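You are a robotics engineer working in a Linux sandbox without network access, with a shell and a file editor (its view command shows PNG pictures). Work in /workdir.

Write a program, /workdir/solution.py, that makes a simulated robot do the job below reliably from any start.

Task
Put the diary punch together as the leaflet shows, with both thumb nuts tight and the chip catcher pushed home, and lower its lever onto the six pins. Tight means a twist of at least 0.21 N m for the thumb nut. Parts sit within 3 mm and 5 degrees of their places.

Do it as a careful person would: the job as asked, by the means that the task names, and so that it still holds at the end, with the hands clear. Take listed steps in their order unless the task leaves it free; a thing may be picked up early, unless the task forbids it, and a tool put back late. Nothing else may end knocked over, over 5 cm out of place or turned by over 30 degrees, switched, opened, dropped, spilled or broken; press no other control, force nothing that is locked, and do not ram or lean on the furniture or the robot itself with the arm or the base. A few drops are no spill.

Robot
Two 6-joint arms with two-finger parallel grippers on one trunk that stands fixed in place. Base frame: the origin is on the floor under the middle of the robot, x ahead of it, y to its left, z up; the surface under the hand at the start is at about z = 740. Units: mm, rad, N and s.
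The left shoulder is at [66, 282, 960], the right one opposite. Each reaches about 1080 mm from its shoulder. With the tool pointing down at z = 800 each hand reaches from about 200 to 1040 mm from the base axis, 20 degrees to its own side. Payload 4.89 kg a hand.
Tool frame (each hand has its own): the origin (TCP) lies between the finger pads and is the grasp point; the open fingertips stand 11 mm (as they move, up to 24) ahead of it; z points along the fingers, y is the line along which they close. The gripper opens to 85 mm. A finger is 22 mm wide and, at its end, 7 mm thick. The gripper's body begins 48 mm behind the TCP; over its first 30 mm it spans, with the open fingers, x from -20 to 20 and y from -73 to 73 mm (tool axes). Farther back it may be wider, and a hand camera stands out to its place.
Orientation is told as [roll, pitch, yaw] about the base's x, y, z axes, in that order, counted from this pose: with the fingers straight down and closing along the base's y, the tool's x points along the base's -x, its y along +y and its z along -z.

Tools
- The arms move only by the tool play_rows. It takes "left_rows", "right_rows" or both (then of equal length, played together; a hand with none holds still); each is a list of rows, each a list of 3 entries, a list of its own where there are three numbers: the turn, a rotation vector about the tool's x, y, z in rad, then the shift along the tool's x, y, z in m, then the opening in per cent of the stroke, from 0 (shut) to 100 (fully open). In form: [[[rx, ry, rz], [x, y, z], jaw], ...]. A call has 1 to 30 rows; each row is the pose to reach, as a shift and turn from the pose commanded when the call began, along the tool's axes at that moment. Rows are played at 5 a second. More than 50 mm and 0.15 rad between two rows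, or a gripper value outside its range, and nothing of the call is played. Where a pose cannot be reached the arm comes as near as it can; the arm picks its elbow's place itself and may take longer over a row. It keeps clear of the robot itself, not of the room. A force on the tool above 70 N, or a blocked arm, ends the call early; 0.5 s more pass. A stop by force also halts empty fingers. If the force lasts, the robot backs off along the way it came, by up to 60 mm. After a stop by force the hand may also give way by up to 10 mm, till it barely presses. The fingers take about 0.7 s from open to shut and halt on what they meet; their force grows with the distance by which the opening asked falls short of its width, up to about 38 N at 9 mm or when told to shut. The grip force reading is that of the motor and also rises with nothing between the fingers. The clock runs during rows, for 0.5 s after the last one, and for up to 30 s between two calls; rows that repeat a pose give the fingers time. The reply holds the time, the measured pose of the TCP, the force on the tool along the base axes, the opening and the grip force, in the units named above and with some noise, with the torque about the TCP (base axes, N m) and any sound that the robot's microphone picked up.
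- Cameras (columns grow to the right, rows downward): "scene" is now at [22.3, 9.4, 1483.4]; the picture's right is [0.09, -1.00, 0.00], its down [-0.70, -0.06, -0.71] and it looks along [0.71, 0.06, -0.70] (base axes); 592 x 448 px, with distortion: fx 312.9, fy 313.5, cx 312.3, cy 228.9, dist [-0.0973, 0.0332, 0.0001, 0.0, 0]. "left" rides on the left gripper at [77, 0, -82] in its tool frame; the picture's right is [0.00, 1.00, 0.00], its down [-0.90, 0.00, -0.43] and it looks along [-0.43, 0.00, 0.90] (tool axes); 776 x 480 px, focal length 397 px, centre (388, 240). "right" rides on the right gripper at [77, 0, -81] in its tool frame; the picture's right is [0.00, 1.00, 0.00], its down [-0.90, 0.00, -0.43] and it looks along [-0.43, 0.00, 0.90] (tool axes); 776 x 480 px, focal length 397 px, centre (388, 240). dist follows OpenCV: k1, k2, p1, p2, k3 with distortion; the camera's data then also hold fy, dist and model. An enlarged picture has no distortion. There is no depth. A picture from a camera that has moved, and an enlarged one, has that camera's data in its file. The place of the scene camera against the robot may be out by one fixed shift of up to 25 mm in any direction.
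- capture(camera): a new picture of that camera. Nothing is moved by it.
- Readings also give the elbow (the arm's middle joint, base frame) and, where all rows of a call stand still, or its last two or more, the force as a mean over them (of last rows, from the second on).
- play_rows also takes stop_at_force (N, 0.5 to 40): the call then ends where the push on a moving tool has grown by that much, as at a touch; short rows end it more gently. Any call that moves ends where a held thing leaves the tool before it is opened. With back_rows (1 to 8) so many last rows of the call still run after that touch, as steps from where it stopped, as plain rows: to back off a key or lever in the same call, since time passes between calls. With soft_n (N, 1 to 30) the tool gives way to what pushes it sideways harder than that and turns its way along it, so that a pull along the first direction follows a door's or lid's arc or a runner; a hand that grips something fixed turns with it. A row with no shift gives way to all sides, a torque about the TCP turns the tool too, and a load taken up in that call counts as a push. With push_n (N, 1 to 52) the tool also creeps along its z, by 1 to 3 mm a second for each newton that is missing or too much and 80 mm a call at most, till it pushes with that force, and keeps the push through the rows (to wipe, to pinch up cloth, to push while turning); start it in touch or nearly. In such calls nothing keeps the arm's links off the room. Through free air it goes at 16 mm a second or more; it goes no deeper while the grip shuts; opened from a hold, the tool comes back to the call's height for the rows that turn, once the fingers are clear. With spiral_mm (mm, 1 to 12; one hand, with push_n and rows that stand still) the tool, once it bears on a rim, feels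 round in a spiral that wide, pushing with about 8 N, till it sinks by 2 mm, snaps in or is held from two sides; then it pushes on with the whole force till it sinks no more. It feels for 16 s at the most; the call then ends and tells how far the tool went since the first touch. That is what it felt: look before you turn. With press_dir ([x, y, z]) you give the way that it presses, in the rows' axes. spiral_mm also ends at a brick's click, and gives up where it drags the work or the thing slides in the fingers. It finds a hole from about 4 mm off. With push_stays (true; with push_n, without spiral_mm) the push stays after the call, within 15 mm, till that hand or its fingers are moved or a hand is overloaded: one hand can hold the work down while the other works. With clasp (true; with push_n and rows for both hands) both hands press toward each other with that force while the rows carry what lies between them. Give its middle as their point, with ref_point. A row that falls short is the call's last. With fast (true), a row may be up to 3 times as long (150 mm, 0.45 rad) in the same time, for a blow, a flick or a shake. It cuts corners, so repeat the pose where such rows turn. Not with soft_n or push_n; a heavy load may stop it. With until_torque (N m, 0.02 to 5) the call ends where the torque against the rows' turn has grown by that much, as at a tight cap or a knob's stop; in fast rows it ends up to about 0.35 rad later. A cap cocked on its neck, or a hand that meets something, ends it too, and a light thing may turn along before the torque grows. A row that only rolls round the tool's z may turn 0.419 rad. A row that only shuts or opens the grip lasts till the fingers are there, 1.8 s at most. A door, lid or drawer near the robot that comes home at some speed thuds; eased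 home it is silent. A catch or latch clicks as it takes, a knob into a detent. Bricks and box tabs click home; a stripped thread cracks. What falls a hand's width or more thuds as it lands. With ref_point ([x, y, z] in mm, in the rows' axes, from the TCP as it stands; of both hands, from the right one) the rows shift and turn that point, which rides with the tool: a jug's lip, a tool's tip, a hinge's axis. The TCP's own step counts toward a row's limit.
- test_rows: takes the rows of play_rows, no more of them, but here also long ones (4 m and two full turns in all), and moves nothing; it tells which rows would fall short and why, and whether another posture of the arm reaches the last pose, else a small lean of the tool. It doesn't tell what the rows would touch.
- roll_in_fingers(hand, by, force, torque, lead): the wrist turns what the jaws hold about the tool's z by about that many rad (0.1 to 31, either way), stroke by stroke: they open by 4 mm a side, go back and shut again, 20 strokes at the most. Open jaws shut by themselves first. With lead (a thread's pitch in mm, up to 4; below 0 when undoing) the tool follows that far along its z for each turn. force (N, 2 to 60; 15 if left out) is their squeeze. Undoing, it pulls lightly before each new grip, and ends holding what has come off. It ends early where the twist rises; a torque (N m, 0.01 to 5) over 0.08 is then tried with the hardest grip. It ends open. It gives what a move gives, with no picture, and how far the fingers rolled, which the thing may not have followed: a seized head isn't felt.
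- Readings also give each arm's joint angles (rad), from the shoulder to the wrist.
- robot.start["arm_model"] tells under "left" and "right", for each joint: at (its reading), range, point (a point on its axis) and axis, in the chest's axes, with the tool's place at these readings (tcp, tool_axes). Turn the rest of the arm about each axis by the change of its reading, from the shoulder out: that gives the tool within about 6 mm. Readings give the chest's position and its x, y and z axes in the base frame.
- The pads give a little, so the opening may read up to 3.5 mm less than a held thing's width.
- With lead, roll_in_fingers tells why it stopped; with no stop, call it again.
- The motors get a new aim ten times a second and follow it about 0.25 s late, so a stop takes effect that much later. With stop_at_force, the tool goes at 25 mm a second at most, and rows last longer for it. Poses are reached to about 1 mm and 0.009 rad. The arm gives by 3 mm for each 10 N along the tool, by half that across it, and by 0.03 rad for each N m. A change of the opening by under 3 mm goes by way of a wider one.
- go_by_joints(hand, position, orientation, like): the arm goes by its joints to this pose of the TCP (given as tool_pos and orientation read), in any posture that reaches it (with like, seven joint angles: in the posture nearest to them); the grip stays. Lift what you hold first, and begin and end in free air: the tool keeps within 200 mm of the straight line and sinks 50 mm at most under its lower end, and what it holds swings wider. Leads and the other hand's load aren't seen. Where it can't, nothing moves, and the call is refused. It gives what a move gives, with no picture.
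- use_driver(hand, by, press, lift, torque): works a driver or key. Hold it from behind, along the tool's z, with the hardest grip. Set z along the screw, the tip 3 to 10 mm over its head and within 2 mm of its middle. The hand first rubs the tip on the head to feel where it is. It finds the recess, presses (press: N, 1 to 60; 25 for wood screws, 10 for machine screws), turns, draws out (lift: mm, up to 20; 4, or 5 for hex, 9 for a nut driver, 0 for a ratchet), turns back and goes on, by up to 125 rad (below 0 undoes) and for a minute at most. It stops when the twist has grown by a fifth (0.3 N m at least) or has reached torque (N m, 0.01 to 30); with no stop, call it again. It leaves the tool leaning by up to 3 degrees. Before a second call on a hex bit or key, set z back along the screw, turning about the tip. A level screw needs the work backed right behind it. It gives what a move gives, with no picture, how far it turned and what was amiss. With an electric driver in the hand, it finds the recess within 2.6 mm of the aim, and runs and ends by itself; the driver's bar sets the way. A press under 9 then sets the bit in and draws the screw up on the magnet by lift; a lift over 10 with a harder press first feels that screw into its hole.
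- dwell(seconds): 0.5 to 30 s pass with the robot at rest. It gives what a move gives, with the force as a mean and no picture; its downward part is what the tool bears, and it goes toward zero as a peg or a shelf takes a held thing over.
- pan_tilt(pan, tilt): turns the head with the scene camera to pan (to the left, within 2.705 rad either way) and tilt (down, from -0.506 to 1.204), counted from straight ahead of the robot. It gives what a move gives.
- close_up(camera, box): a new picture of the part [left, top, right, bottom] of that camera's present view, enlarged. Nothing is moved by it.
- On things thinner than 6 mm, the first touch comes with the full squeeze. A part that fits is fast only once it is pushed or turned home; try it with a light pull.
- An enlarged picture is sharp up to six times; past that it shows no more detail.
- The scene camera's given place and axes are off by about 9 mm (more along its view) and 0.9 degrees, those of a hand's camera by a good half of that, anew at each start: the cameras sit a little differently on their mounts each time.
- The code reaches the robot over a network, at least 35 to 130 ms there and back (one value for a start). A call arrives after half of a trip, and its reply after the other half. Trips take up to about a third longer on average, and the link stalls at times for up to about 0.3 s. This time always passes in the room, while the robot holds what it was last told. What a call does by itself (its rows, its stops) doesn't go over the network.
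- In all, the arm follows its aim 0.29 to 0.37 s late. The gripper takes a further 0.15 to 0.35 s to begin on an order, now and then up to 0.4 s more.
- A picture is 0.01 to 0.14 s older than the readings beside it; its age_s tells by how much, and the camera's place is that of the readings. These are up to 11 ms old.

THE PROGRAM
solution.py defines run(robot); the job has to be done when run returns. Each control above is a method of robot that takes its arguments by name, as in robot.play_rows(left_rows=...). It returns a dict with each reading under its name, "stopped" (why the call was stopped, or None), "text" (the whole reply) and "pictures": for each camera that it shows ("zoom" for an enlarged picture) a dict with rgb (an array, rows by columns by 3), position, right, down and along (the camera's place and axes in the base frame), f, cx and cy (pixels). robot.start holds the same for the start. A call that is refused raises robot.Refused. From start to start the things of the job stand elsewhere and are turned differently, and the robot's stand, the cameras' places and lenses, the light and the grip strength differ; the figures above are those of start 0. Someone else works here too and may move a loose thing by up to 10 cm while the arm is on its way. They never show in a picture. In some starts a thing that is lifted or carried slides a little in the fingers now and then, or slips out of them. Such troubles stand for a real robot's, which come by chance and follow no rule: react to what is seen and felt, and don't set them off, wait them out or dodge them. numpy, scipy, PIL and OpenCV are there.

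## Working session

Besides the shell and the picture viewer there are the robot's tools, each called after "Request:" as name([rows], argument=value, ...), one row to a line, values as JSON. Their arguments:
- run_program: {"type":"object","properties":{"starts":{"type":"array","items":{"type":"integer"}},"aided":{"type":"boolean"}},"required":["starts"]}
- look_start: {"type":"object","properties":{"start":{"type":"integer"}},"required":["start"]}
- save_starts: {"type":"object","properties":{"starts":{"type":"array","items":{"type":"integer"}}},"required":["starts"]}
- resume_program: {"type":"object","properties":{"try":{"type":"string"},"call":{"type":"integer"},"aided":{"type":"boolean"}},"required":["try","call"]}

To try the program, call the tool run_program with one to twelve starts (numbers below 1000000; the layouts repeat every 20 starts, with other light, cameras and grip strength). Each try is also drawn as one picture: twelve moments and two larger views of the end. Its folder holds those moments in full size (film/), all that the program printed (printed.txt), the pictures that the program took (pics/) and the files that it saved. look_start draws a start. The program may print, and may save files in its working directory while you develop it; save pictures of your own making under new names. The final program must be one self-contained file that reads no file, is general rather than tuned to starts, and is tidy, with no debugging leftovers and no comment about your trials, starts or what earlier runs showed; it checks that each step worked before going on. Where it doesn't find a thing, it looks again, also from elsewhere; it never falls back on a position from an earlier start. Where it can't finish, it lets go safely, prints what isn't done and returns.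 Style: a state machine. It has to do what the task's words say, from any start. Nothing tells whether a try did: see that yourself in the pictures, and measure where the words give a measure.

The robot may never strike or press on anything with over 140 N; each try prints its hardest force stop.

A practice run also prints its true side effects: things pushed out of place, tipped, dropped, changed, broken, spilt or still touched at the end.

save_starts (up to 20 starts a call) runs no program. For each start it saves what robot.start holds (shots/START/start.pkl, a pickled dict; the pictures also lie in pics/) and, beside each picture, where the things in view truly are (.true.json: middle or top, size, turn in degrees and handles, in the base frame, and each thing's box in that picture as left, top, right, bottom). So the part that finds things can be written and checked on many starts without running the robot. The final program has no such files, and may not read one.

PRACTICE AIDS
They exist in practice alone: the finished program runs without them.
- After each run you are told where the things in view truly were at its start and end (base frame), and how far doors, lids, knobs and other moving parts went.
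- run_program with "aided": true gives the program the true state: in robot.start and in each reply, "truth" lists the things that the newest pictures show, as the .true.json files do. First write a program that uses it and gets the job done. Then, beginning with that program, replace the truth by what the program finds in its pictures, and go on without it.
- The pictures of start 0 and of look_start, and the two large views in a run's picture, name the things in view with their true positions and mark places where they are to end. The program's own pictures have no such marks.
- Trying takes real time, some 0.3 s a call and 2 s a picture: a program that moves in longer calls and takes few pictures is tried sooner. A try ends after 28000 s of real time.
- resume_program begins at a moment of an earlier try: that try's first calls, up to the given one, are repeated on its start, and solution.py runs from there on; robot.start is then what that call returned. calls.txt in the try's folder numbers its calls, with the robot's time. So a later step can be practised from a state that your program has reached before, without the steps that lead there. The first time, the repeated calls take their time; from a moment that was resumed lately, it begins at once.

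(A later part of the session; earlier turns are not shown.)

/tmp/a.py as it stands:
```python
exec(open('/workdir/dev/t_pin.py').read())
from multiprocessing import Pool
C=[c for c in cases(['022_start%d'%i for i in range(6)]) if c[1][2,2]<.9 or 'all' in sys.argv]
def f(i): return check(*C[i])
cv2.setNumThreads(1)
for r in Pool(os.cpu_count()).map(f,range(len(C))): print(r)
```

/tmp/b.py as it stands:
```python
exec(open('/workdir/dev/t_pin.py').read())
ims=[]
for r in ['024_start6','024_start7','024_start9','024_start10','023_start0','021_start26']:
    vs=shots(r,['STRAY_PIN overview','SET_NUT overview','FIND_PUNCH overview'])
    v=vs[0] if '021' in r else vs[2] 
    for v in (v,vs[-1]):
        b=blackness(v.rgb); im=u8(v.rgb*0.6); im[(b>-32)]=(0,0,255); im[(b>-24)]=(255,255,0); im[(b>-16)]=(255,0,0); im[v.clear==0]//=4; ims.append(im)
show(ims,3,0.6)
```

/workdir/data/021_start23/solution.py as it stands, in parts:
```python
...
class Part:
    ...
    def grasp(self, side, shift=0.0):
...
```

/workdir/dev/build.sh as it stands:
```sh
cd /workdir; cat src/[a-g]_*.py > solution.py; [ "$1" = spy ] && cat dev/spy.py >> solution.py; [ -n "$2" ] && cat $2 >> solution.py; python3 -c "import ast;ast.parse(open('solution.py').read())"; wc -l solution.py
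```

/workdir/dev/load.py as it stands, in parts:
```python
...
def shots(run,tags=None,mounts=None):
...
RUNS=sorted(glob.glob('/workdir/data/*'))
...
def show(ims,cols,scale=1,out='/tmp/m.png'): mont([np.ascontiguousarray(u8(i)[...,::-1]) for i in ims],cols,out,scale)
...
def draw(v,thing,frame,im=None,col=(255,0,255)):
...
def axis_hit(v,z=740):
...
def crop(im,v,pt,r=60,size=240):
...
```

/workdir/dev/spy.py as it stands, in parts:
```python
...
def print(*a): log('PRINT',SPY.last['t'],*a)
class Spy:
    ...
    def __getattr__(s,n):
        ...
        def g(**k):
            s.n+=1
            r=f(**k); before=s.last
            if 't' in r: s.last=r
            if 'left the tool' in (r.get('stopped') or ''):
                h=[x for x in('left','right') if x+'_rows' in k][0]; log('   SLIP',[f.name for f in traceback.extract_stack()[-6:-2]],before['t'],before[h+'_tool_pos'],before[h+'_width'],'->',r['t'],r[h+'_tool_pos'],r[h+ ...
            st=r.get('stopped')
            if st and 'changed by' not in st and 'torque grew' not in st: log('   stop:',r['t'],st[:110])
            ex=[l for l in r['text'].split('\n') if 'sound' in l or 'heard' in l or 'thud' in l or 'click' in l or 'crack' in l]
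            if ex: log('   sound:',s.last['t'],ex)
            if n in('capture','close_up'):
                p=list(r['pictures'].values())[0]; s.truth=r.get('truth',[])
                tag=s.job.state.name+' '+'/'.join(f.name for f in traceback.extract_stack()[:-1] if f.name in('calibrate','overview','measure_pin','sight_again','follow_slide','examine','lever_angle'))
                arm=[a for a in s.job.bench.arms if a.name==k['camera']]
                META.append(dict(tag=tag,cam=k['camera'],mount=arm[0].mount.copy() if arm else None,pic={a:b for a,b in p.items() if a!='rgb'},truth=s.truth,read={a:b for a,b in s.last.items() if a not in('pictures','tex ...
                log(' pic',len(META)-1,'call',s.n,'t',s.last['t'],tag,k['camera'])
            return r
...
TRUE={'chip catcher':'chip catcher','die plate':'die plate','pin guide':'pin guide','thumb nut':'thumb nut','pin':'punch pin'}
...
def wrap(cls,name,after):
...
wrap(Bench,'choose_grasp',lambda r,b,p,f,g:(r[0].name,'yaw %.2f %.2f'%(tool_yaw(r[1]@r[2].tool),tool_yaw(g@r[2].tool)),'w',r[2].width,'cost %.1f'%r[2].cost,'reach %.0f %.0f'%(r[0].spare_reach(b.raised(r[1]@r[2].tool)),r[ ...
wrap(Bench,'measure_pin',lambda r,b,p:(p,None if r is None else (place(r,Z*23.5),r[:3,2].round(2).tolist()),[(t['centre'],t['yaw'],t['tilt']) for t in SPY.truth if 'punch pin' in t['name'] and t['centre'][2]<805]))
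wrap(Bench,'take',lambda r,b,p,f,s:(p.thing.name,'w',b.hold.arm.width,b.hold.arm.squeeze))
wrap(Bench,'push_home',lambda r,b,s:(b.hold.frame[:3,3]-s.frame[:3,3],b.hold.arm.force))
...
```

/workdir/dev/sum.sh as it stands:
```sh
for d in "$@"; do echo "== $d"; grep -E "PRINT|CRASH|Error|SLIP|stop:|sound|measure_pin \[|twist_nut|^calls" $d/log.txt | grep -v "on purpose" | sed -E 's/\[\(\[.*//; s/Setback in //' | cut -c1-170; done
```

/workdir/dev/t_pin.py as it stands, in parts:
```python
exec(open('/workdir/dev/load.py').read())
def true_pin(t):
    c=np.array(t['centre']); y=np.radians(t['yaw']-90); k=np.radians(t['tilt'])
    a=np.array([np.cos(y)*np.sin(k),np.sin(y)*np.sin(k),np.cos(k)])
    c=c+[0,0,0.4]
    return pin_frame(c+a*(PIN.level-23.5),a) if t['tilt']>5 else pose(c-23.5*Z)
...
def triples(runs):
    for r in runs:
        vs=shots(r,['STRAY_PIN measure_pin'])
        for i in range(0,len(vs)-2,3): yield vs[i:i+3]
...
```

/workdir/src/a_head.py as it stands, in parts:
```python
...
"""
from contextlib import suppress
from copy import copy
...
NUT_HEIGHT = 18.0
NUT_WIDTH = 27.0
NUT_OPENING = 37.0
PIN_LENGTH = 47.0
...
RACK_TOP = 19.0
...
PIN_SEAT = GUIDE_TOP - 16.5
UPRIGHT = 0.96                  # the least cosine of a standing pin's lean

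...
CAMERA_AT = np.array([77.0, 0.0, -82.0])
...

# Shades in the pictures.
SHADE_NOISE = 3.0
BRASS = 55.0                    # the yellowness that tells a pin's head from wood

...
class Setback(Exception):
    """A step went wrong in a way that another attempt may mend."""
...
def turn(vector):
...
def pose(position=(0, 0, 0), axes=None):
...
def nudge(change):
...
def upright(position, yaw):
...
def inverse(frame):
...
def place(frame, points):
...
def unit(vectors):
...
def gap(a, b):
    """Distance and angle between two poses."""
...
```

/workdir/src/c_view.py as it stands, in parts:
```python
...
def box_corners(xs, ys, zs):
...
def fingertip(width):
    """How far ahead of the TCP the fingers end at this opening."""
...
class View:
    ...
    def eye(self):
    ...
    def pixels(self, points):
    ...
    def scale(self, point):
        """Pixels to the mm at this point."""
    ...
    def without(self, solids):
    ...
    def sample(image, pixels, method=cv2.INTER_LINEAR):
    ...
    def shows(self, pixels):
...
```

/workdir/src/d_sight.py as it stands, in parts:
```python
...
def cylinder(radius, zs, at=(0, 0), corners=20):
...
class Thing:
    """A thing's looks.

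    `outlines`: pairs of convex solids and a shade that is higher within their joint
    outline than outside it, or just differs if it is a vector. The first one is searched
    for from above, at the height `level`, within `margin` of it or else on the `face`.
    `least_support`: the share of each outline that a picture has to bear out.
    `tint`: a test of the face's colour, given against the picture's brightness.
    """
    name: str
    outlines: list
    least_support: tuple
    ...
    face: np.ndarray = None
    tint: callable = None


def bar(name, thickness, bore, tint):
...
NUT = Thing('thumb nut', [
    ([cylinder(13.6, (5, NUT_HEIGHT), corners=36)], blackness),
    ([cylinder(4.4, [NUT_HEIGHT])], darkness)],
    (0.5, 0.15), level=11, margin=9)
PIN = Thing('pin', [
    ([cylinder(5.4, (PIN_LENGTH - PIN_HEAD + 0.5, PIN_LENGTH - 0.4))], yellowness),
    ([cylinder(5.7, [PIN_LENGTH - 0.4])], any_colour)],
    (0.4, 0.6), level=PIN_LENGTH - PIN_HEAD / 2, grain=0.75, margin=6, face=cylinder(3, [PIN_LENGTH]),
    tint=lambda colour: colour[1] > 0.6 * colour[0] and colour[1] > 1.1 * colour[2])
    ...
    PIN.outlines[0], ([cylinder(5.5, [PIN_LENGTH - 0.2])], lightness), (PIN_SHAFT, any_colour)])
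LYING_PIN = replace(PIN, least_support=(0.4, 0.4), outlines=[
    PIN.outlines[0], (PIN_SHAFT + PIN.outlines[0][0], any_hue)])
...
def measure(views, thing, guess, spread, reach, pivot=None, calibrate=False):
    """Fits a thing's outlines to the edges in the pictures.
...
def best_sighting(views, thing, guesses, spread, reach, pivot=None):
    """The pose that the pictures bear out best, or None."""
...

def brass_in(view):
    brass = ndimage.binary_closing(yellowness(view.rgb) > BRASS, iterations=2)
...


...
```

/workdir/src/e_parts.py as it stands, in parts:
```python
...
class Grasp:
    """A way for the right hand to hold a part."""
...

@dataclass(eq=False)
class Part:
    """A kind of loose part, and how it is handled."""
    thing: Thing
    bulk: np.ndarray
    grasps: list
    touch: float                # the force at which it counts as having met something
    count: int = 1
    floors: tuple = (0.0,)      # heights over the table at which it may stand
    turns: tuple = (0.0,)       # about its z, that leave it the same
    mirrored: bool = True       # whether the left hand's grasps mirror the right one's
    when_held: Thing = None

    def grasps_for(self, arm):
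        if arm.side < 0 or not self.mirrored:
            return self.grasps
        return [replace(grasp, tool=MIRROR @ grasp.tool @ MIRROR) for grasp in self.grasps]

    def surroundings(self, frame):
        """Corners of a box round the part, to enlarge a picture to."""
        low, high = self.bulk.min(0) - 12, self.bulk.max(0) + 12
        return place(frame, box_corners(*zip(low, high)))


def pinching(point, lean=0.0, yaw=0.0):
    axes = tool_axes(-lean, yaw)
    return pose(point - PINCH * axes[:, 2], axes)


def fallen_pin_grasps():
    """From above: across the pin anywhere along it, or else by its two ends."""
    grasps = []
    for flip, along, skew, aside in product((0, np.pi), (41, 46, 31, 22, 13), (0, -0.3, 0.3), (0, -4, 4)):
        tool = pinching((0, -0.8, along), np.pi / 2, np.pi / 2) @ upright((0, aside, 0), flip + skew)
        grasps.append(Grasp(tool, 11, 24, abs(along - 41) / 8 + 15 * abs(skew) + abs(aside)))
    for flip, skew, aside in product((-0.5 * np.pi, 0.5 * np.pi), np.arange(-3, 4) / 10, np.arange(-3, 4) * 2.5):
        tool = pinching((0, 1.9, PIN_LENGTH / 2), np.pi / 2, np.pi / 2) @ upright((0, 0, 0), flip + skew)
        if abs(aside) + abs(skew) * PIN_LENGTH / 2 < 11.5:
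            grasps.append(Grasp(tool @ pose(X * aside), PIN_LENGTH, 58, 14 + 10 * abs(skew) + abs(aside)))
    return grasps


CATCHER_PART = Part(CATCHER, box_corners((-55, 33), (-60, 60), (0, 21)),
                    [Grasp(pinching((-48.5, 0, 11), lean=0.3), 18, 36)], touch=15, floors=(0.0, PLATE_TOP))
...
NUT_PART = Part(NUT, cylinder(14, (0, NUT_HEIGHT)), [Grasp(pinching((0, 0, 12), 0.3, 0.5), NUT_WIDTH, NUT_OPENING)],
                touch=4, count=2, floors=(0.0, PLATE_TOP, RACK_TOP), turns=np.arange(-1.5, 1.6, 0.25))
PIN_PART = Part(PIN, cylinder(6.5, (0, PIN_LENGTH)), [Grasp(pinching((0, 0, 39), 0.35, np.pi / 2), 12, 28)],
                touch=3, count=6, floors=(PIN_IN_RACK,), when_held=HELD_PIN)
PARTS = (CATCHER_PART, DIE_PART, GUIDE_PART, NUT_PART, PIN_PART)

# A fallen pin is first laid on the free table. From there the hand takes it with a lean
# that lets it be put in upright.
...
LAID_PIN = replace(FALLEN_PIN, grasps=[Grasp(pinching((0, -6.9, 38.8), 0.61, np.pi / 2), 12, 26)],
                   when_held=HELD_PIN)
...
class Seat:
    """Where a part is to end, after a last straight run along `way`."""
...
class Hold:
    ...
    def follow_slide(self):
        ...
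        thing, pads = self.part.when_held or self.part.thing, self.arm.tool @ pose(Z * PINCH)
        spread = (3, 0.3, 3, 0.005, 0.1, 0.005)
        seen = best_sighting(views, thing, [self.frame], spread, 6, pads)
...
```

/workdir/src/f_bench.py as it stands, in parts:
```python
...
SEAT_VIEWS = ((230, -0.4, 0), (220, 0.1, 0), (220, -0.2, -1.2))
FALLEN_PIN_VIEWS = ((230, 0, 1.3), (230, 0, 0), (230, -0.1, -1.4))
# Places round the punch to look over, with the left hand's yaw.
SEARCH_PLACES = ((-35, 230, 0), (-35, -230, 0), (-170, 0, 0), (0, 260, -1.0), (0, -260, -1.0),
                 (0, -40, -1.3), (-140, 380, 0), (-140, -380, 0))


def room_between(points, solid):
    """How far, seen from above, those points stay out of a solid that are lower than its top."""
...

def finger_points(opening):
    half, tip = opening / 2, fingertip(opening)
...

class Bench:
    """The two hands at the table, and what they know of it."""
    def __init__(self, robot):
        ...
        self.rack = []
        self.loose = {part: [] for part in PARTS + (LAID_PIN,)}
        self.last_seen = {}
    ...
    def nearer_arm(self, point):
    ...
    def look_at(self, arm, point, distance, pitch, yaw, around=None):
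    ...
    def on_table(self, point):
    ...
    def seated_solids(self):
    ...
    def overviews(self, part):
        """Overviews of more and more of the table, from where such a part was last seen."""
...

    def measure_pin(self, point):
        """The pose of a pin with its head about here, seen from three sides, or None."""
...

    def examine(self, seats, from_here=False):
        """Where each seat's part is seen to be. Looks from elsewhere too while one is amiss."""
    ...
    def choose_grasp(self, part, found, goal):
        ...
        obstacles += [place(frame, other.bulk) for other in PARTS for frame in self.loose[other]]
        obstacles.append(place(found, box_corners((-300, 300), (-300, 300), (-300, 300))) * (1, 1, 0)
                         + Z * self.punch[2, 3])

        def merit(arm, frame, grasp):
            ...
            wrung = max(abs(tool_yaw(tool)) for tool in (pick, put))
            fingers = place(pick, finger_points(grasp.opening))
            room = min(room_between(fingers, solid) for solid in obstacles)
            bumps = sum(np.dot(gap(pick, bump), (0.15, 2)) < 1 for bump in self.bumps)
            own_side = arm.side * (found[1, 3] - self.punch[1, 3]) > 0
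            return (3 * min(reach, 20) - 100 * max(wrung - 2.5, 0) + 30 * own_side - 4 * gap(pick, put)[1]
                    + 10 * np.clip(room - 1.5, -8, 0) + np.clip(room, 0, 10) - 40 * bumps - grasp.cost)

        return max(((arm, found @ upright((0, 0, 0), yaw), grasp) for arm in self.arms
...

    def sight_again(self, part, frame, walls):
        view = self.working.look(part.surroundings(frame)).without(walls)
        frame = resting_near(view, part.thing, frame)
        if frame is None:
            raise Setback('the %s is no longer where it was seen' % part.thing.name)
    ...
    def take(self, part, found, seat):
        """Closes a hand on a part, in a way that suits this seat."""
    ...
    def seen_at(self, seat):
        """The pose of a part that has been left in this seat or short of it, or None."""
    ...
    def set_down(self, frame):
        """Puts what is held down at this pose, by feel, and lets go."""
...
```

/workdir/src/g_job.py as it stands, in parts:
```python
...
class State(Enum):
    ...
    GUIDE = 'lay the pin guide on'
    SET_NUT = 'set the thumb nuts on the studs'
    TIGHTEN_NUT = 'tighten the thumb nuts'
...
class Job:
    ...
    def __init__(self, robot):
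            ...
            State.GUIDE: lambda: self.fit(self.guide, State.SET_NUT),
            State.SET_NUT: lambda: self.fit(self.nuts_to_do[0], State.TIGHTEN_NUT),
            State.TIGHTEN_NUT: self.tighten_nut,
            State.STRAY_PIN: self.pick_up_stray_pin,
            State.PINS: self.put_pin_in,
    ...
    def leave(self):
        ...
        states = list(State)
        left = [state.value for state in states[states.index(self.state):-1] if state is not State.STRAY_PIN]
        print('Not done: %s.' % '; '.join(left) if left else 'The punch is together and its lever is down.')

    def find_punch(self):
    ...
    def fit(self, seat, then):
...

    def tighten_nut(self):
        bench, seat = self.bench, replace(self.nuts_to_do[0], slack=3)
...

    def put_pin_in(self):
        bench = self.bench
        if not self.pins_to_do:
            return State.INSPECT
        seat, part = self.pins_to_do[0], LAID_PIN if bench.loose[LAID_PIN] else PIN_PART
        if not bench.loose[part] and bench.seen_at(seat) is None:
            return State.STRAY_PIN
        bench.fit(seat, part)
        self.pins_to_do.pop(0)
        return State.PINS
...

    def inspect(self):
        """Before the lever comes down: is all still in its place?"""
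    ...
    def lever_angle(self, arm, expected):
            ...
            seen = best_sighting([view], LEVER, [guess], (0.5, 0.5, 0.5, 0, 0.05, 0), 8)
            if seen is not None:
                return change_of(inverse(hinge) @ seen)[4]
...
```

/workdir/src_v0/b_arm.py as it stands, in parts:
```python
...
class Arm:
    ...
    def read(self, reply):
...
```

View /tmp/m.png

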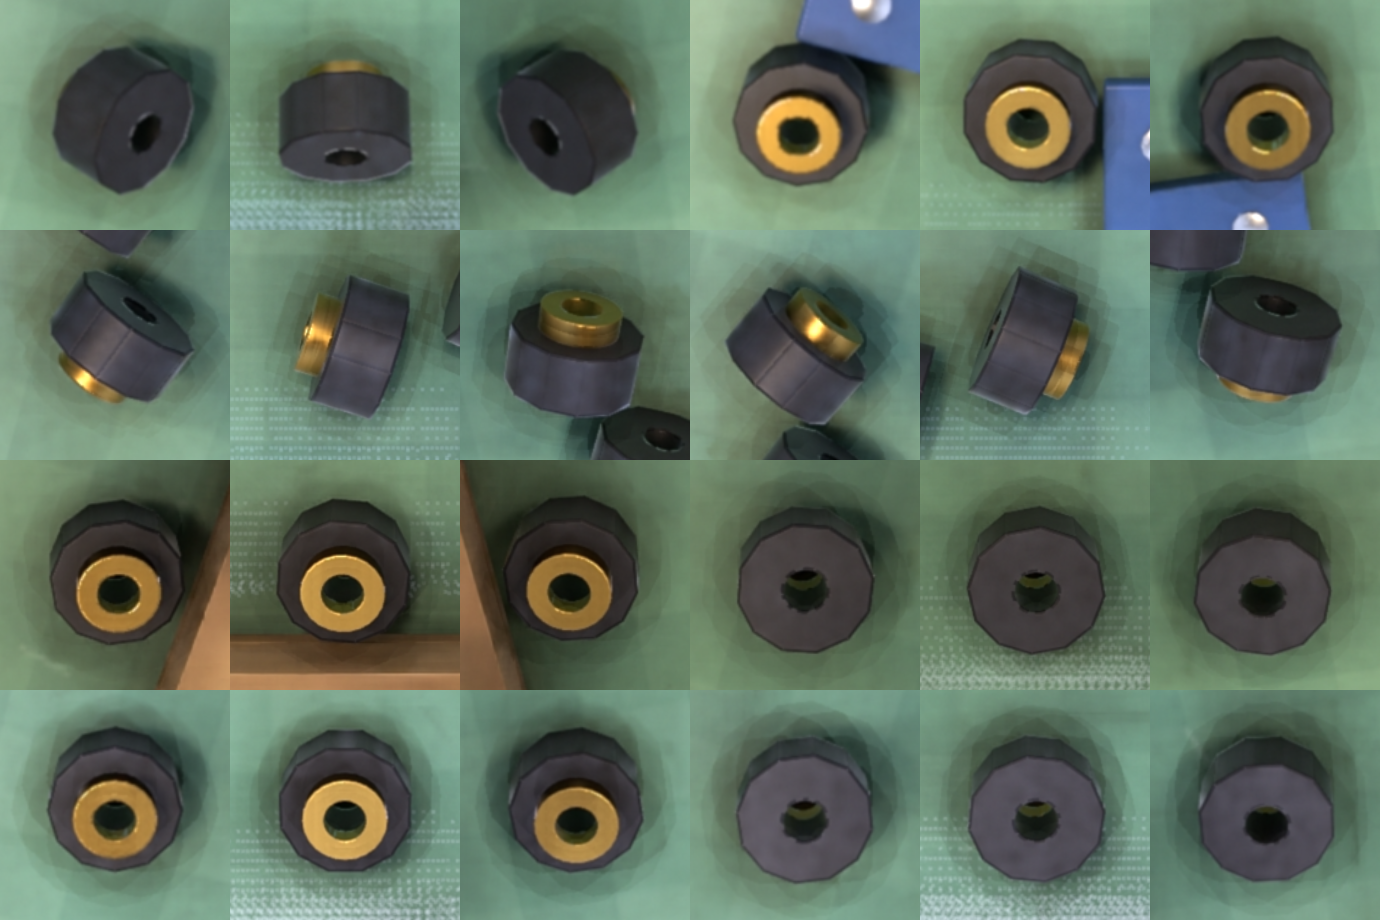

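```bash
cd /workdir; sed -i "s/,'021_start26'\]/]/; s/'024_start10',//; s/show(ims,3,0.6)/show(ims,4,0.45)/" /tmp/b.py; python3 /tmp/b.py
```

```text
(no output)
```

View /tmp/m.png

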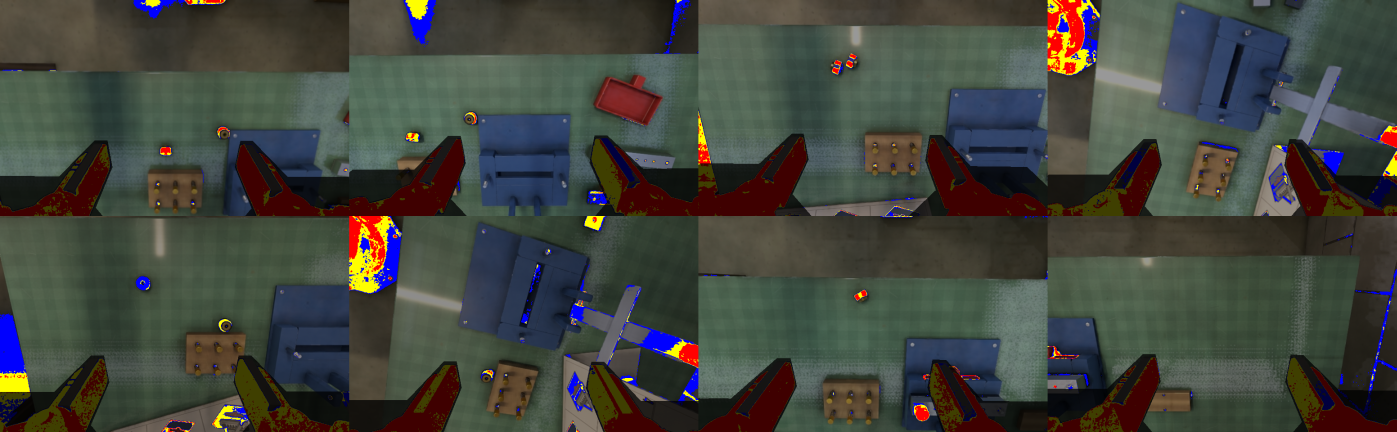

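```bash
cd /workdir; python3 - <<'EOF'
p='src/d_sight.py'; s=open(p).read()
i=s.index('def brass_in(')
s=s[:i]+'''def patches(view, thing, point):
    """What has the shade of a round thing's widest piece and, as far off as `point`, its size."""
    solids, shade = thing.outlines[0]
    width = 2 * solids[0][:, 0].max() * view.scale(point)
    mask = ((shade(view.rgb) > thing.least_shade) & (view.clear > 0)).astype(np.uint8)
    disc = cv2.getStructuringElement(cv2.MORPH_ELLIPSE, (2 * int(width / 8) + 1,) * 2)
    mask = ndimage.binary_fill_holes(cv2.morphologyEx(mask, cv2.MORPH_CLOSE, disc)).astype(np.uint8)
    _, labels, stats, middles = cv2.connectedComponentsWithStats(cv2.morphologyEx(mask, cv2.MORPH_OPEN, disc))
    share = stats[:, cv2.CC_STAT_AREA] / width ** 2
    fitting = (share > 0.2) & (share < 4)
    return fitting[labels].astype(np.float32), middles[fitting]


def round_things(view, thing, middle):
    """Where the lines of sight to what may be such round things meet the level of `middle`."""
    rays = [view.camera[:3, :3] @ (*((pixel - view.centre) / view.focal), 1)
            for pixel in patches(view, thing, middle)[1]]
    return [view.eye + ray * (middle[2] - view.eye[2]) / ray[2] for ray in rays if ray[2] < -0.5]


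def tilted(thing, point, axis):
    """The pose of a round thing with its widest piece at this point, and its y downhill."""
    downhill = unit(axis * axis[2] - Z)
    return pose(point - thing.level * axis, np.array([np.cross(downhill, axis), downhill, axis]).T)


def round_pose(views, thing, near):
    """The pose of a round thing over about this point of the table, however it lies, or None."""
    steps = np.arange(-40, 41, 1.5)
    points = near + box_corners(steps, steps, steps + 40).reshape(len(steps), -1, 3)
    votes = sum(view.sample(patches(view, thing, near)[0], view.pixels(points)) for view in views)
    votes = ndimage.gaussian_filter(votes.reshape((len(steps),) * 3) ** 3, thing.outlines[0][0][0][:, 0].max() / 2)
    point = points.reshape(-1, 3)[votes.argmax()]
    guesses = [tilted(thing, point, turn(Z * yaw) @ turn(Y * tilt) @ Z)
               for tilt in np.linspace(0.01, np.pi - 0.01, 9)
               for yaw in np.linspace(0, 2 * np.pi, int(28 * np.sin(tilt)) + 1, endpoint=False)]
    frame = best_sighting(views, thing, guesses, (2, 2, 3, 0.1, 0.1, 0.1), 4, pose(point))
    if frame is None:
        return None
    point = place(frame, Z * thing.level)
    if frame[2, 2] < UPRIGHT:
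        return tilted(thing, point, frame[:3, 2])
    return best_sighting(views, thing, [pose(point - Z * thing.level)], (2, 2, 2, 0, 0, 0), 3)
'''
s=s.replace('''    `tint`: a test of the face's colour, given against the picture's brightness.
''','''    `tint`: a test of the face's colour, given against the picture's brightness.
    `least_shade`: from where on the first outline's shade tells it from the table.
''').replace("    tint: callable = None\n","    tint: callable = None\n    least_shade: float = 0.0\n")
s=s.replace('''    (0.5, 0.15), level=11, margin=9)
''','''    (0.5, 0.15), level=11, margin=9, face=cylinder(6.3, [NUT_HEIGHT]),
    tint=lambda colour: colour[1] < 1.4 * colour[2])
LYING_NUT = replace(NUT, least_support=(0.45, 0, 0), least_shade=-40, outlines=NUT.outlines + [
    ([cylinder(8.2, (0, 4.5))], yellowness)])
''')
s=s.replace("LYING_PIN = replace(PIN, least_support=(0.4, 0.4), outlines","LYING_PIN = replace(PIN, least_support=(0.4, 0.4), least_shade=55, outlines")
open(p,'w').write(s)
p='src/a_head.py'; s=open(p).read()
s=s.replace("# Shades in the pictures.\nSHADE_NOISE = 3.0\n","SHADE_NOISE = 3.0               # the pictures' grain\n")
import re
s=re.sub(r"BRASS = .*\n","",s).replace("a standing pin's lean","the lean of a part that stands")
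open(p,'w').write(s)
EOF
sed -i 's/^def true_pin(t):/def pin_frame(h,a): return tilted(PIN,h,a)\ndef pin_pose(vs,n): return round_pose(vs,LYING_PIN,n)\ndef true_pin(t):/' dev/t_pin.py
cat > /tmp/b.py <<'EOF'
exec(open('/workdir/dev/t_pin.py').read())
from multiprocessing import Pool
cv2.setNumThreads(1)
C=list(triples(['024_start%d'%i for i in (6,7,8,9,10)]))
def f(i):
    vs=C[i]; ts=[t for t in vs[1].truth if t['name']=='thumb nut']
    t=min(ts,key=lambda t:np.linalg.norm(vs[1].pixels(np.array(t['centre']))-(388,240)))
    c=np.array(t['centre']); n=c+np.random.normal(0,4,3); n[2]=740; t0=time.time()
    G=round_pose(vs,LYING_NUT,n)
    if G is None: return None,t
    s=measure(vs,LYING_NUT,G,(.1,.1,.1,0,0,0),1)
    print(vs[0].run,t['centre'],t['tilt'],'err',place(G,9*Z)-c,'tilt %.0f'%np.degrees(np.arccos(G[2,2])),np.round(s.support,2),'%.0fs'%(time.time()-t0))
    return G,t
ims=[]
for vs,(G,t) in zip(C,Pool(2).map(f,range(len(C)))):
    if G is None: print('None',t['centre']); continue
    if 20<t['tilt']<160:
        for v in vs: ims.append(crop(draw(v,LYING_NUT,G),v,place(G,9*Z),24,150))
show(ims,9,1)
for name,thing,tn in(('nut',LYING_NUT,'thumb nut'),('pin',LYING_PIN,'punch pin')):
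  hit=miss=0; false=[]; missed=[]
  for r in RUNS:
    if '/02' not in r: continue
    for v in shots(r):
        if 'overview' not in v.tag and 'survey' not in v.tag: continue
        mid=axis_hit(v,755); pts=round_things(v,thing,mid)
        T=[np.array(t['centre']) for t in v.truth if t['name']==tn]
        for c in T:
            if c[2]<790 and c[2]>700 and v.shows(v.pixels(c+box_corners((-25,25),(-25,25),(0,20)))[None]).all():
                ok=any(np.linalg.norm(v.pixels(p)-v.pixels(c))/v.scale(c)<(12 if name=='nut' else 30) for p in pts); hit+=ok; miss+=not ok
                if not ok: missed.append((v.run,v.i,c.tolist()))
        false+=[p[:2].round().astype(int).tolist() for p in pts if 550<p[0]<960 and all(np.linalg.norm(v.pixels(p)-v.pixels(c))/v.scale(c)>30 for c in T)]
  print(name,hit,miss,missed[:8],len(false),false[::max(1,len(false)//25)])
EOF
OMP_NUM_THREADS=1 OPENBLAS_NUM_THREADS=1 python3 /tmp/b.py
```

```text
Traceback (most recent call last):
  File "/tmp/b.py", line 1, in <module>
    exec(open('/workdir/dev/t_pin.py').read())
    ~~~~^^^^^^^^^^^^^^^^^^^^^^^^^^^^^^^^^^^^^^
  File "<string>", line 1, in <module>
  File "<string>", line 7, in <module>
  File "/workdir/src/e_parts.py", line 76, in <module>
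    LAYING_PLACE = pin_frame(np.array([-180.0, -190.0, 6.0]), unit((-0.63, 0.78, 0.04)))
                   ^^^^^^^^^
NameError: name 'pin_frame' is not defined
```

View /tmp/m.png

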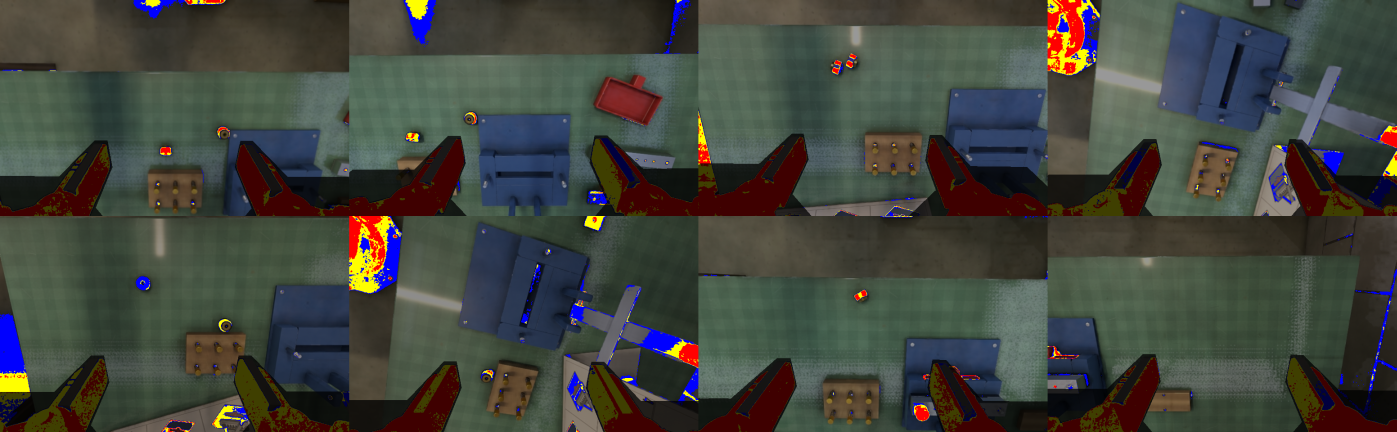

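```bash
cd /workdir; python3 - <<'EOF'
def sub(s,a,b):
    assert s.count(a)==1,(s.count(a),a); return s.replace(a,b)
def between(s,a,b,new):
    i=s.index(a); j=s.index(b,i); return s[:i]+new+s[j:]
p='src/e_parts.py'; s=open(p).read()
s=sub(s,"    when_held: Thing = None\n","    watched: bool = True        # whether the hand's camera can see it on the way down\n    when_held: Thing = None\n")
s=between(s,"def fallen_pin_grasps","CATCHER_PART =","")
s=between(s,"# A fallen pin is first laid","@dataclass(eq=False)\nclass Seat",'''
@dataclass(eq=False)
class Stray:
    """How a round part that has fallen over is stood up again.

    It is taken as it lies and laid on the free table. From there a hand that leans
    far over takes it anew, in a way that lets it be put in upright.
    """
    standing: Part
    fallen: Part
    laid: Part
    laid_at: np.ndarray         # in the punch's frame


def across(downhill, along, lean, spin=0.0):
    """A grasp across a tilted round part. At a lean of 90 degrees it stands square to its axis."""
    return pinching((0, downhill, along), lean, np.pi / 2) @ upright((0, 0, 0), spin)


def endwise_grasps(length, downhill):
    """Grasps by the two ends, for a part that lies along a wall."""
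    return [Grasp(across(downhill, length / 2, np.pi / 2, spin + skew) @ pose(X * aside),
                  length, length + 11, 14 + 10 * abs(skew) + abs(aside))
            for spin, skew, aside in product((-np.pi / 2, np.pi / 2), np.arange(-3, 4) / 10, np.arange(-3, 4) * 2.5)
            if abs(aside) + abs(skew) * length / 2 < 11.5]


def stray(part, lying, grasps, leaning_grasp, axis_height, rise, turns):
    laid = replace(part, thing=lying, grasps=[leaning_grasp], turns=(0.0,), mirrored=False,
                   when_held=part.when_held or part.thing)
    fallen = replace(laid, grasps=grasps, turns=turns, watched=False)
    return Stray(part, fallen, laid, tilted(lying, np.array([-180, -190, axis_height]), unit((-0.63, 0.78, rise))))


def stray_pin():
    leaning = Grasp(across(-6.9, 38.8, 0.61), 12, 26)
    grasps = [Grasp(across(-0.8, along, np.pi / 2, spin + skew) @ pose(Y * aside), 11 if along > 40 else 9, 24,
                    abs(along - 41) / 8 + 15 * abs(skew) + abs(aside))
              for spin, along, skew, aside in product((0, np.pi), (41, 46, 31, 22, 13), (0, -0.3, 0.3), (0, -4, 4))]
    grasps += [Grasp(across(-4.8, 37, 1.1, spin), 11, 24) for spin in (0, np.pi)]
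    grasps += endwise_grasps(PIN_LENGTH, 1.9) + [leaning]
    return stray(PIN_PART, LYING_PIN, grasps, leaning, 6.0, 0.04, (0.0,))


def stray_nut():
    leaning = Grasp(across(-1.2, 12, 0.61), NUT_WIDTH, NUT_OPENING)
    grasps = [Grasp(across(0, along, lean, spin), NUT_WIDTH, NUT_OPENING, abs(along - 11.5))
              for spin, along, lean in product((0, np.pi), (11.5, 5, 18), (1.18, np.pi / 2))]
    upside_down = Grasp(across(1, 4.6, 2.18), NUT_WIDTH, NUT_OPENING)
    grasps += endwise_grasps(NUT_HEIGHT, 1.0) + [upside_down]
    return stray(NUT_PART, LYING_NUT, grasps, leaning, 13.3, 0.0, np.arange(16) * np.pi / 8)


STRAY_PIN, STRAY_NUT = stray_pin(), stray_nut()


''')
s=between(s,"        spread = (3, 0.3, 3, 0.005","        if seen is not None:",'''        slides = [nudge((x, 0, z, 0, tilt, 0)) for x, z, tilt in product((0, -6, 6), (0, 6), (0, -0.2, 0.2))]
        guesses = [pads @ slide @ inverse(pads) @ self.frame for slide in slides]
        seen = best_sighting(views, thing, guesses, (3, 0.3, 3, 0.005, 0.1, 0.005), 4, pads)
''')
open(p,'w').write(s)

p='src/f_bench.py'; s=open(p).read()
s=sub(s,"FALLEN_PIN_VIEWS = ","STRAY_VIEWS = ")
s=between(s,"def finger_points","class Bench",'''def hand_points(opening):
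    """Points on the fingers, the gripper's body and its camera, in the tool's frame."""
    half, tip = opening / 2, fingertip(opening)
    fingers = [box_corners((-11, 0, 11), (-half - thick, -half, half, half + thick), [tip - back])
               for back, thick in ((0, 8), (16, 11), (38, 32))]
    return np.vstack(fingers + [box_corners((-20, 20), np.linspace(-73, 73, 7), [-48]),
                                CAMERA_AT + box_corners((-15, 15), (-25, 0, 25), [0])])


''')
s=sub(s,"{part: [] for part in PARTS + (LAID_PIN,)}","defaultdict(list)")
s=between(s,"    def measure_pin","    def examine",'''    def measure_round(self, thing, point):
        """The pose of a round thing about here, seen from three sides, or None."""
        point = self.on_table(point)
        around = point + box_corners((-55, 55), (-55, 55), (0, 40))
        arm = self.nearer_arm(point)
        views = [self.look_at(arm, point + 20 * Z, *viewpoint, around) for viewpoint in STRAY_VIEWS]
        return round_pose([view.without(self.seated_solids()) for view in views], thing, point)

    def search_stray(self, stray):
        """Looks the table over for a round part, however it lies."""
        thing, ruled_out = stray.fallen.thing, []
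        for view, middle in self.overviews(stray.standing):
            points = round_things(view, thing, middle + Z * RACK_TOP)
            for point in sorted(points, key=lambda point: np.linalg.norm(point - middle)):
                is_new = all(np.linalg.norm(point - other) > 25 for other in ruled_out)
                if is_new and TABLE_SPAN[0] < point[0] - self.punch[0, 3] < TABLE_SPAN[1]:
                    frame = self.measure_round(thing, point)
                    if frame is not None:
                        self.last_seen[stray.standing] = frame
                        return frame
                    ruled_out.append(point)
        raise Setback('no loose %s is to be seen' % thing.name)

''')
s=sub(s,'''        obstacles.append(place(found, box_corners((-300, 300), (-300, 300), (-300, 300))) * (1, 1, 0)
                         + Z * self.punch[2, 3])
''','''        obstacles.append(place(self.punch, box_corners((-900, 900), (-900, 900), [0])))
''')
s=sub(s,'''            fingers = place(pick, finger_points(grasp.opening))
            room = min(room_between(fingers, solid) for solid in obstacles)
''','''            lean = max(np.arccos(np.clip(-tool[2, 2], -1, 1)) for tool in (pick, put))
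            hand = place(pick, hand_points(grasp.opening))
            room = min(room_between(hand, solid) for solid in obstacles)
''')
s=sub(s,'''30 * own_side - 4 * gap(pick, put)[1]
                    + 10 * np.clip(room - 1.5, -8, 0) + np.clip(room, 0, 10) - 40 * bumps - grasp.cost)''','''30 * own_side - 4 * gap(pick, put)[1]
                    + 10 * np.clip(room - 1.5, -8, 0) + np.clip(room, 0, 10) - 40 * bumps
                    - 30 * lean - 300 * max(lean - 1.1, 0) - grasp.cost)''')
s=sub(s,'''    def sight_again(self, part, frame, walls):
''','''    def sight_again(self, part, frame, walls):
        if not part.watched:
            return frame
''')
s=sub(s,'''                 (0, -40, -1.3), (-140, 380, 0), (-140, -380, 0))
''','''                 (0, -40, -1.3), (-140, 380, 0), (-140, -380, 0))
TABLE_SPAN = (-260, 145)        # ahead of the punch's middle, as far as a hand has room
''')
open(p,'w').write(s)

p='src/a_head.py'; s=open(p).read()
s=sub(s,"from contextlib","from collections import defaultdict\nfrom contextlib")
open(p,'w').write(s)

p='src/g_job.py'; s=open(p).read()
s=sub(s,"    SET_NUT = ","    STRAY_NUT = 'pick up a stray thumb nut'\n    SET_NUT = ")
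s=sub(s,"            State.SET_NUT: lambda: self.fit(self.nuts_to_do[0], State.TIGHTEN_NUT),\n","            State.STRAY_NUT: lambda: self.pick_up_stray(STRAY_NUT, State.SET_NUT),\n            State.SET_NUT: self.set_nut_on,\n")
s=sub(s,"State.STRAY_PIN: self.pick_up_stray_pin,","State.STRAY_PIN: lambda: self.pick_up_stray(STRAY_PIN, State.PINS),")
s=sub(s,"        left = [state.value for state in states[states.index(self.state):-1] if state is not State.STRAY_PIN]\n",
"        left = [state.value for state in states[states.index(self.state):-1]\n                if state not in (State.STRAY_NUT, State.STRAY_PIN)]\n")
s=sub(s,"    def tighten_nut(self):",'''    def fit_round(self, seat, stray):
        """Fits a round part. Tells whether one was known to be at hand."""
        bench = self.bench
        part = stray.laid if bench.loose[stray.laid] else stray.standing
        if not bench.loose[part] and bench.seen_at(seat) is None:
            return False
        bench.fit(seat, part)
        return True

    def pick_up_stray(self, stray, then):
        """Finds a round part that is not where it was, and makes it ready to be taken."""
        bench, thing = self.bench, stray.fallen.thing
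        laid = bench.punch @ stray.laid_at

        def lies_ready(frame):
            return frame is not None and np.all(np.less(gap(frame, laid), (45, 0.45)))

        frame = bench.search_stray(stray)
        if frame[2, 2] > UPRIGHT:
            bench.loose[stray.standing].append(frame)
            return then
        if not lies_ready(frame):
            bench.take(stray.fallen, frame, Seat(stray.fallen, laid, -Z, run=0))
            bench.set_down(laid)
            bench.last_seen[stray.standing] = laid
            frame = bench.measure_round(thing, place(laid, Z * thing.level))
            if not lies_ready(frame):
                raise Setback('the %s has not stayed where it was laid' % thing.name)
        bench.loose[stray.laid].append(frame)
        return then

    def set_nut_on(self):
        return State.TIGHTEN_NUT if self.fit_round(self.nuts_to_do[0], STRAY_NUT) else State.STRAY_NUT

    def tighten_nut(self):''')
s=between(s,"    def put_pin_in","    def inspect",'''    def put_pin_in(self):
        if not self.pins_to_do:
            return State.INSPECT
        if not self.fit_round(self.pins_to_do[0], STRAY_PIN):
            return State.STRAY_PIN
        self.pins_to_do.pop(0)
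        return State.PINS

''')
open(p,'w').write(s)
p='dev/spy.py'; s=open(p).read()
s=s.replace("'measure_pin','sight_again'","'measure_round','sight_again'")
s=between(s,"wrap(Bench,'measure_pin'","wrap(Bench,'take'","""wrap(Bench,'measure_round',lambda r,b,th,p:(p,None if r is None else (place(r,Z*(23.5 if th.name=='pin' else 9)),r[:3,2].round(2).tolist()),[(t['centre'],t['tilt']) for t in SPY.truth if t['name']==TRUE[th.name] and t['centre'][2]<805]))\n""")
open(p,'w').write(s)
EOF
sed -i 's/measure_pin \\\[/measure_round \\[/' dev/sum.sh; sed -i "s/\['STRAY_PIN measure_pin'\]/['STRAY_PIN measure_','STRAY_NUT measure_']/" dev/t_pin.py
OMP_NUM_THREADS=1 OPENBLAS_NUM_THREADS=1 python3 /tmp/b.py
```

```text
024_start6 [735.0, -192.0, 752.0] 45 err [ 0.38 -0.13  0.31] tilt 44 [0.87 0.88 0.16] 13s
024_start6 [696.0, -65.0, 749.0] 180 err [-0.44 -0.61  1.1 ] tilt 179 [0.89 0.36 0.71] 12s
024_start8 [689.0, -256.0, 749.0] 0 err [0.2  0.01 0.42] tilt 0 [0.95 0.95 0.04] 13s
024_start8 [689.0, -256.0, 749.0] 0 err [ 0.06 -0.02  0.6 ] tilt 0 [0.89 0.98 0.03] 12s
024_start10 [723.0, -184.0, 749.0] 180 err [-0.06  0.15  0.17] tilt 178 [0.94 0.31 0.71] 12s
024_start10 [661.0, -95.0, 749.0] 0 err [-0.29 -0.16  0.05] tilt 0 [0.9  0.89 0.05] 12s
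None [646.0, -290.0, 753.0]
nut 133 2 [('022_start1', 22, [654.0, -43.0, 749.0]), ('024_start7', 16, [646.0, -290.0, 753.0])] 796 [[821, 54], [688, 83], [940, 127], [827, 112], [761, 49], [918, 36], [807, 158], [762, 49], [593, -624], [890, -201], [760, 45], [744, 276], [927, -213], [776, -65], [920, 26], [846, -244], [950, 136], [769, 70], [952, -377], [852, -63], [874, -419], [648, -149], [760, 54], [631, -135], [933, 127], [818, 56]]
pin 581 3 [('021_start23', 60, [863.0, -73.0, 745.0]), ('021_start23', 68, [863.0, -73.0, 745.0]), ('021_start23', 76, [863.0, -73.0, 745.0])] 35 [[608, -146], [605, -143], [606, -144], [606, -142], [606, -143], [607, -147], [605, -144], [606, -144], [606, -142], [606, -143], [608, -147], [605, -143], [605, -144], [606, -142], [607, -147], [605, -143], [605, -144], [606, -142], [607, -143], [605, -144], [606, -143], [606, -142], [721, -186], [723, -184], [722, -184], [721, -184], [694, -66], [697, -61], [694, -66], [643, -295], [772, -150], [772, -150], [771, -150], [772, -150], [772, -151]]
```

```bash
cd /workdir; python3 - <<'EOF'
p='src/d_sight.py'; s=open(p).read()
s=s.replace('''    disc = cv2.getStructuringElement(cv2.MORPH_ELLIPSE, (2 * int(width / 8) + 1,) * 2)
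    mask = ndimage.binary_fill_holes(cv2.morphologyEx(mask, cv2.MORPH_CLOSE, disc)).astype(np.uint8)
    _, labels, stats, middles = cv2.connectedComponentsWithStats(cv2.morphologyEx(mask, cv2.MORPH_OPEN, disc))
    share = stats[:, cv2.CC_STAT_AREA] / width ** 2
    fitting = (share > 0.2) & (share < 4)
''','''    small, large = (cv2.getStructuringElement(cv2.MORPH_ELLIPSE, (2 * round(width / parts) + 1,) * 2)
                    for parts in (16, 6))
    mask = ndimage.binary_fill_holes(cv2.morphologyEx(mask, cv2.MORPH_CLOSE, small)).astype(np.uint8)
    _, labels, stats, middles = cv2.connectedComponentsWithStats(cv2.morphologyEx(mask, cv2.MORPH_OPEN, large))
    extent = np.maximum(stats[:, cv2.CC_STAT_WIDTH], stats[:, cv2.CC_STAT_HEIGHT])
    fitting = (stats[:, cv2.CC_STAT_AREA] > 0.25 * width ** 2) & (extent < 2.8 * width)
''').replace("least_shade=-40","least_shade=-38")
open(p,'w').write(s)
s=open('/tmp/b.py').read()
i=s.index("for name,thing"); open('/tmp/c.py','w').write(s[:s.index("C=list")]+s[i:]+'''
C=list(triples(['022_start0','022_start3','022_start4','022_start5']))
def f(i):
    vs=C[i]; c=vs[1].eye+ (lambda r:r*(760-vs[1].eye[2])/r[2])(vs[1].camera[:3,:3]@np.append((np.array([388,240])-vs[1].centre)/vs[1].focal,1)); c[2]=740
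    G=round_pose(vs,LYING_NUT,c)
    return None if G is None else (G[:3,3],measure(vs,LYING_NUT,G,(.1,.1,.1,0,0,0),1).support)
print(Pool(2).map(f,range(len(C))))
''')
EOF
sed -i 's/np.round(s.support,2),.%.0fs.%(time.time()-t0))/np.round(s.support,2),flush=True)/' /tmp/b.py; sed -i '/^for name,thing/,$d' /tmp/b.py; export OMP_NUM_THREADS=1 OPENBLAS_NUM_THREADS=1; python3 /tmp/c.py | cut -c1-600; python3 /tmp/b.py; python3 /tmp/a.py all | cut -c1-130
```

```text
nut 127 8 [('022_start1', 22, [654.0, -43.0, 749.0]), ('023_start0', 65, [601.0, -147.0, 753.0]), ('024_start10', 18, [723.0, -184.0, 749.0]), ('024_start6', 15, [696.0, -65.0, 749.0]), ('024_start6', 18, [696.0, -65.0, 749.0]), ('024_start6', 19, [696.0, -65.0, 749.0]), ('024_start7', 16, [646.0, -290.0, 753.0]), ('024_start9', 15, [772.0, -150.0, 749.0])] 394 [[820, 57], [904, -84], [940, 127], [939, 126], [945, -89], [957, -500], [767, 66], [949, -307], [877, -76], [894, 196], [810, 102], [919, 60], [958, -265], [820, 86], [894, 199], [804, -90], [762, 52], [762, 50], [774, 90], [761, 52], 
pin 557 27 [('020_start17', 48, [856.0, -126.0, 764.0]), ('020_start17', 83, [856.0, -126.0, 764.0]), ('020_start17', 94, [856.0, -126.0, 764.0]), ('020_start17', 109, [856.0, -126.0, 764.0]), ('021_start23', 47, [863.0, -73.0, 745.0]), ('021_start23', 56, [863.0, -73.0, 745.0]), ('021_start23', 57, [863.0, -73.0, 745.0]), ('021_start23', 58, [863.0, -73.0, 745.0])] 26 [[605, -144], [605, -143], [606, -142], [607, -145], [606, -143], [606, -142], [608, -147], [605, -144], [605, -143], [606, -142], [605, -143], [606, -142], [605, -145], [606, -143], [606, -142], [720, -186], [723, -184], [722, 
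[None, None, None, None, None, None, None, None, None]
024_start6 [735.0, -192.0, 752.0] 45 err [ 0.41 -0.12  0.21] tilt 44 [0.87 0.87 0.16]
024_start6 [696.0, -65.0, 749.0] 180 err [-0.43 -0.61  1.18] tilt 177 [0.85 0.33 0.76]
024_start7 [635.0, -256.0, 753.0] 90 err [-0.08 -0.51  0.44] tilt 90 [0.81 0.65 0.56]
024_start8 [689.0, -256.0, 749.0] 0 err [0.19 0.01 0.43] tilt 0 [0.95 0.95 0.04]
024_start9 [772.0, -150.0, 749.0] 180 err [ 0.47 -0.26  0.28] tilt 175 [0.88 0.2  0.72]
024_start8 [689.0, -256.0, 749.0] 0 err [ 0.06 -0.02  0.6 ] tilt 0 [0.9  0.98 0.03]
024_start9 [685.0, -319.0, 749.0] 0 err [-0.01 -0.04  0.38] tilt 0 [0.93 0.8  0.05]
024_start10 [723.0, -184.0, 749.0] 180 err [-0.05  0.15  0.17] tilt 178 [0.95 0.33 0.7 ]
024_start10 [661.0, -95.0, 749.0] 0 err [-0.29 -0.16  0.05] tilt 0 [0.9  0.89 0.05]
None [646.0, -290.0, 753.0]
022_start0 [810. -97. 763.] 1.0 head err [-0.42 -0.65 -0.01] axis err [0. 0. 0.] sup [0.86 0.76] 10.4s
022_start0 [848. -74. 746.] 0.03 head err [-0.94 -0.42 -1.29] axis err [-0.06  0.   -0.01] sup [0.86 0.67] 9.5s
022_start0 [ 808. -154.  782.] 1.0 head err [-0.12  0.13  0.52] axis err [0. 0. 0.] sup [0.72 0.69] 10.3s
022_start0 [ 810. -210.  768.] 1.0 head err [-0.15 -0.68  0.38] axis err [0. 0. 0.] sup [0.78 0.67] 10.0s
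022_start0 [ 861. -169.  769.] 1.0 head err [ 0.69  0.28 -0.54] axis err [0. 0. 0.] sup [0.85 0.59] 10.0s
022_start0 [ 851. -178.  765.] 0.03 head err [-6.37 13.22 20.36] axis err [-0.97  0.22  0.97] sup [0.85 0.59] 10.1s
022_start2 [ 810. -130.  768.] 1.0 head err [ -2.85 -17.29  13.34] axis err [0. 0. 0.] sup [0.71 0.65] 10.7s
022_start2 [ 807. -147.  782.] 1.0 head err [ 0.15 -0.29 -0.66] axis err [0. 0. 0.] sup [0.71 0.65] 10.6s
022_start2 [ 810. -210.  768.] 1.0 head err [ 0.   -0.98 -0.15] axis err [0. 0. 0.] sup [0.71 0.62] 10.9s
022_start2 [ 858. -162.  765.] 0.03 head err [-1.9  -1.33 -2.26] axis err [-0.12 -0.05 -0.01] sup [0.86 0.64] 9.7s
022_start2 [ 926. -214.  746.] 0.03 head err [-0.03  1.46 -2.01] axis err [ 0.02  0.06 -0.01] sup [0.91 0.69] 10.0s
022_start3 [777. -57. 746.] 0.03 head err [ 0.57  0.01 -1.95] axis err [-0.01 -0.08 -0.04] sup [0.64 0.45] 10.3s
022_start3 [ 799. -161.  764.] 0.02 head err [ 0.65 -0.54 -0.76] axis err [-0.01 -0.01 -0.02] sup [0.85 0.63] 10.0s
022_start3 [ 839. -139.  765.] 0.03 head err [ 0.49 -0.55 -1.76] axis err [ 0.02 -0.02 -0.01] sup [0.98 0.77] 9.7s
022_start3 [ 839. -139.  765.] 0.03 head err [ 0.1  -0.21 -2.3 ] axis err [ 0.02 -0.02 -0.02] sup [0.9  0.69] 10.5s
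022_start3 [ 860. -130.  768.] 1.0 head err [ 0.3  -0.32 -0.5 ] axis err [0. 0. 0.] sup [0.91 0.72] 10.6s
022_start3 [ 860. -170.  768.] 1.0 head err [-0.12 -0.46 -0.41] axis err [0. 0. 0.] sup [0.83 0.68] 10.7s
022_start4 [823. -58. 746.] 0.03 head err [ 0.38 -0.9  -0.37] axis err [-0.   -0.04  0.02] sup [0.76 0.55] 9.2s
022_start5 [807. -84. 746.] 0.03 head err [-2.23  1.88 -0.23] axis err [-0.15  0.05  0.13] sup [0.81 0.53] 9.0s
022_start5 [ 823. -161.  765.] 0.03 head err [ 0.29  0.2  -0.51] axis err [-0.   -0.01 -0.  ] sup [0.74 0.6 ] 10.2s
022_start5 [ 810. -210.  768.] 1.0 head err [-0.09 -0.34  1.29] axis err [0. 0. 0.] sup [0.86 0.72] 10.5s
022_start5 [ 940. -139.  746.] 0.03 head err [ 0.01 -0.08  0.02] axis err [-0.   -0.   -0.01] sup [0.88 0.7 ] 10.1s
```

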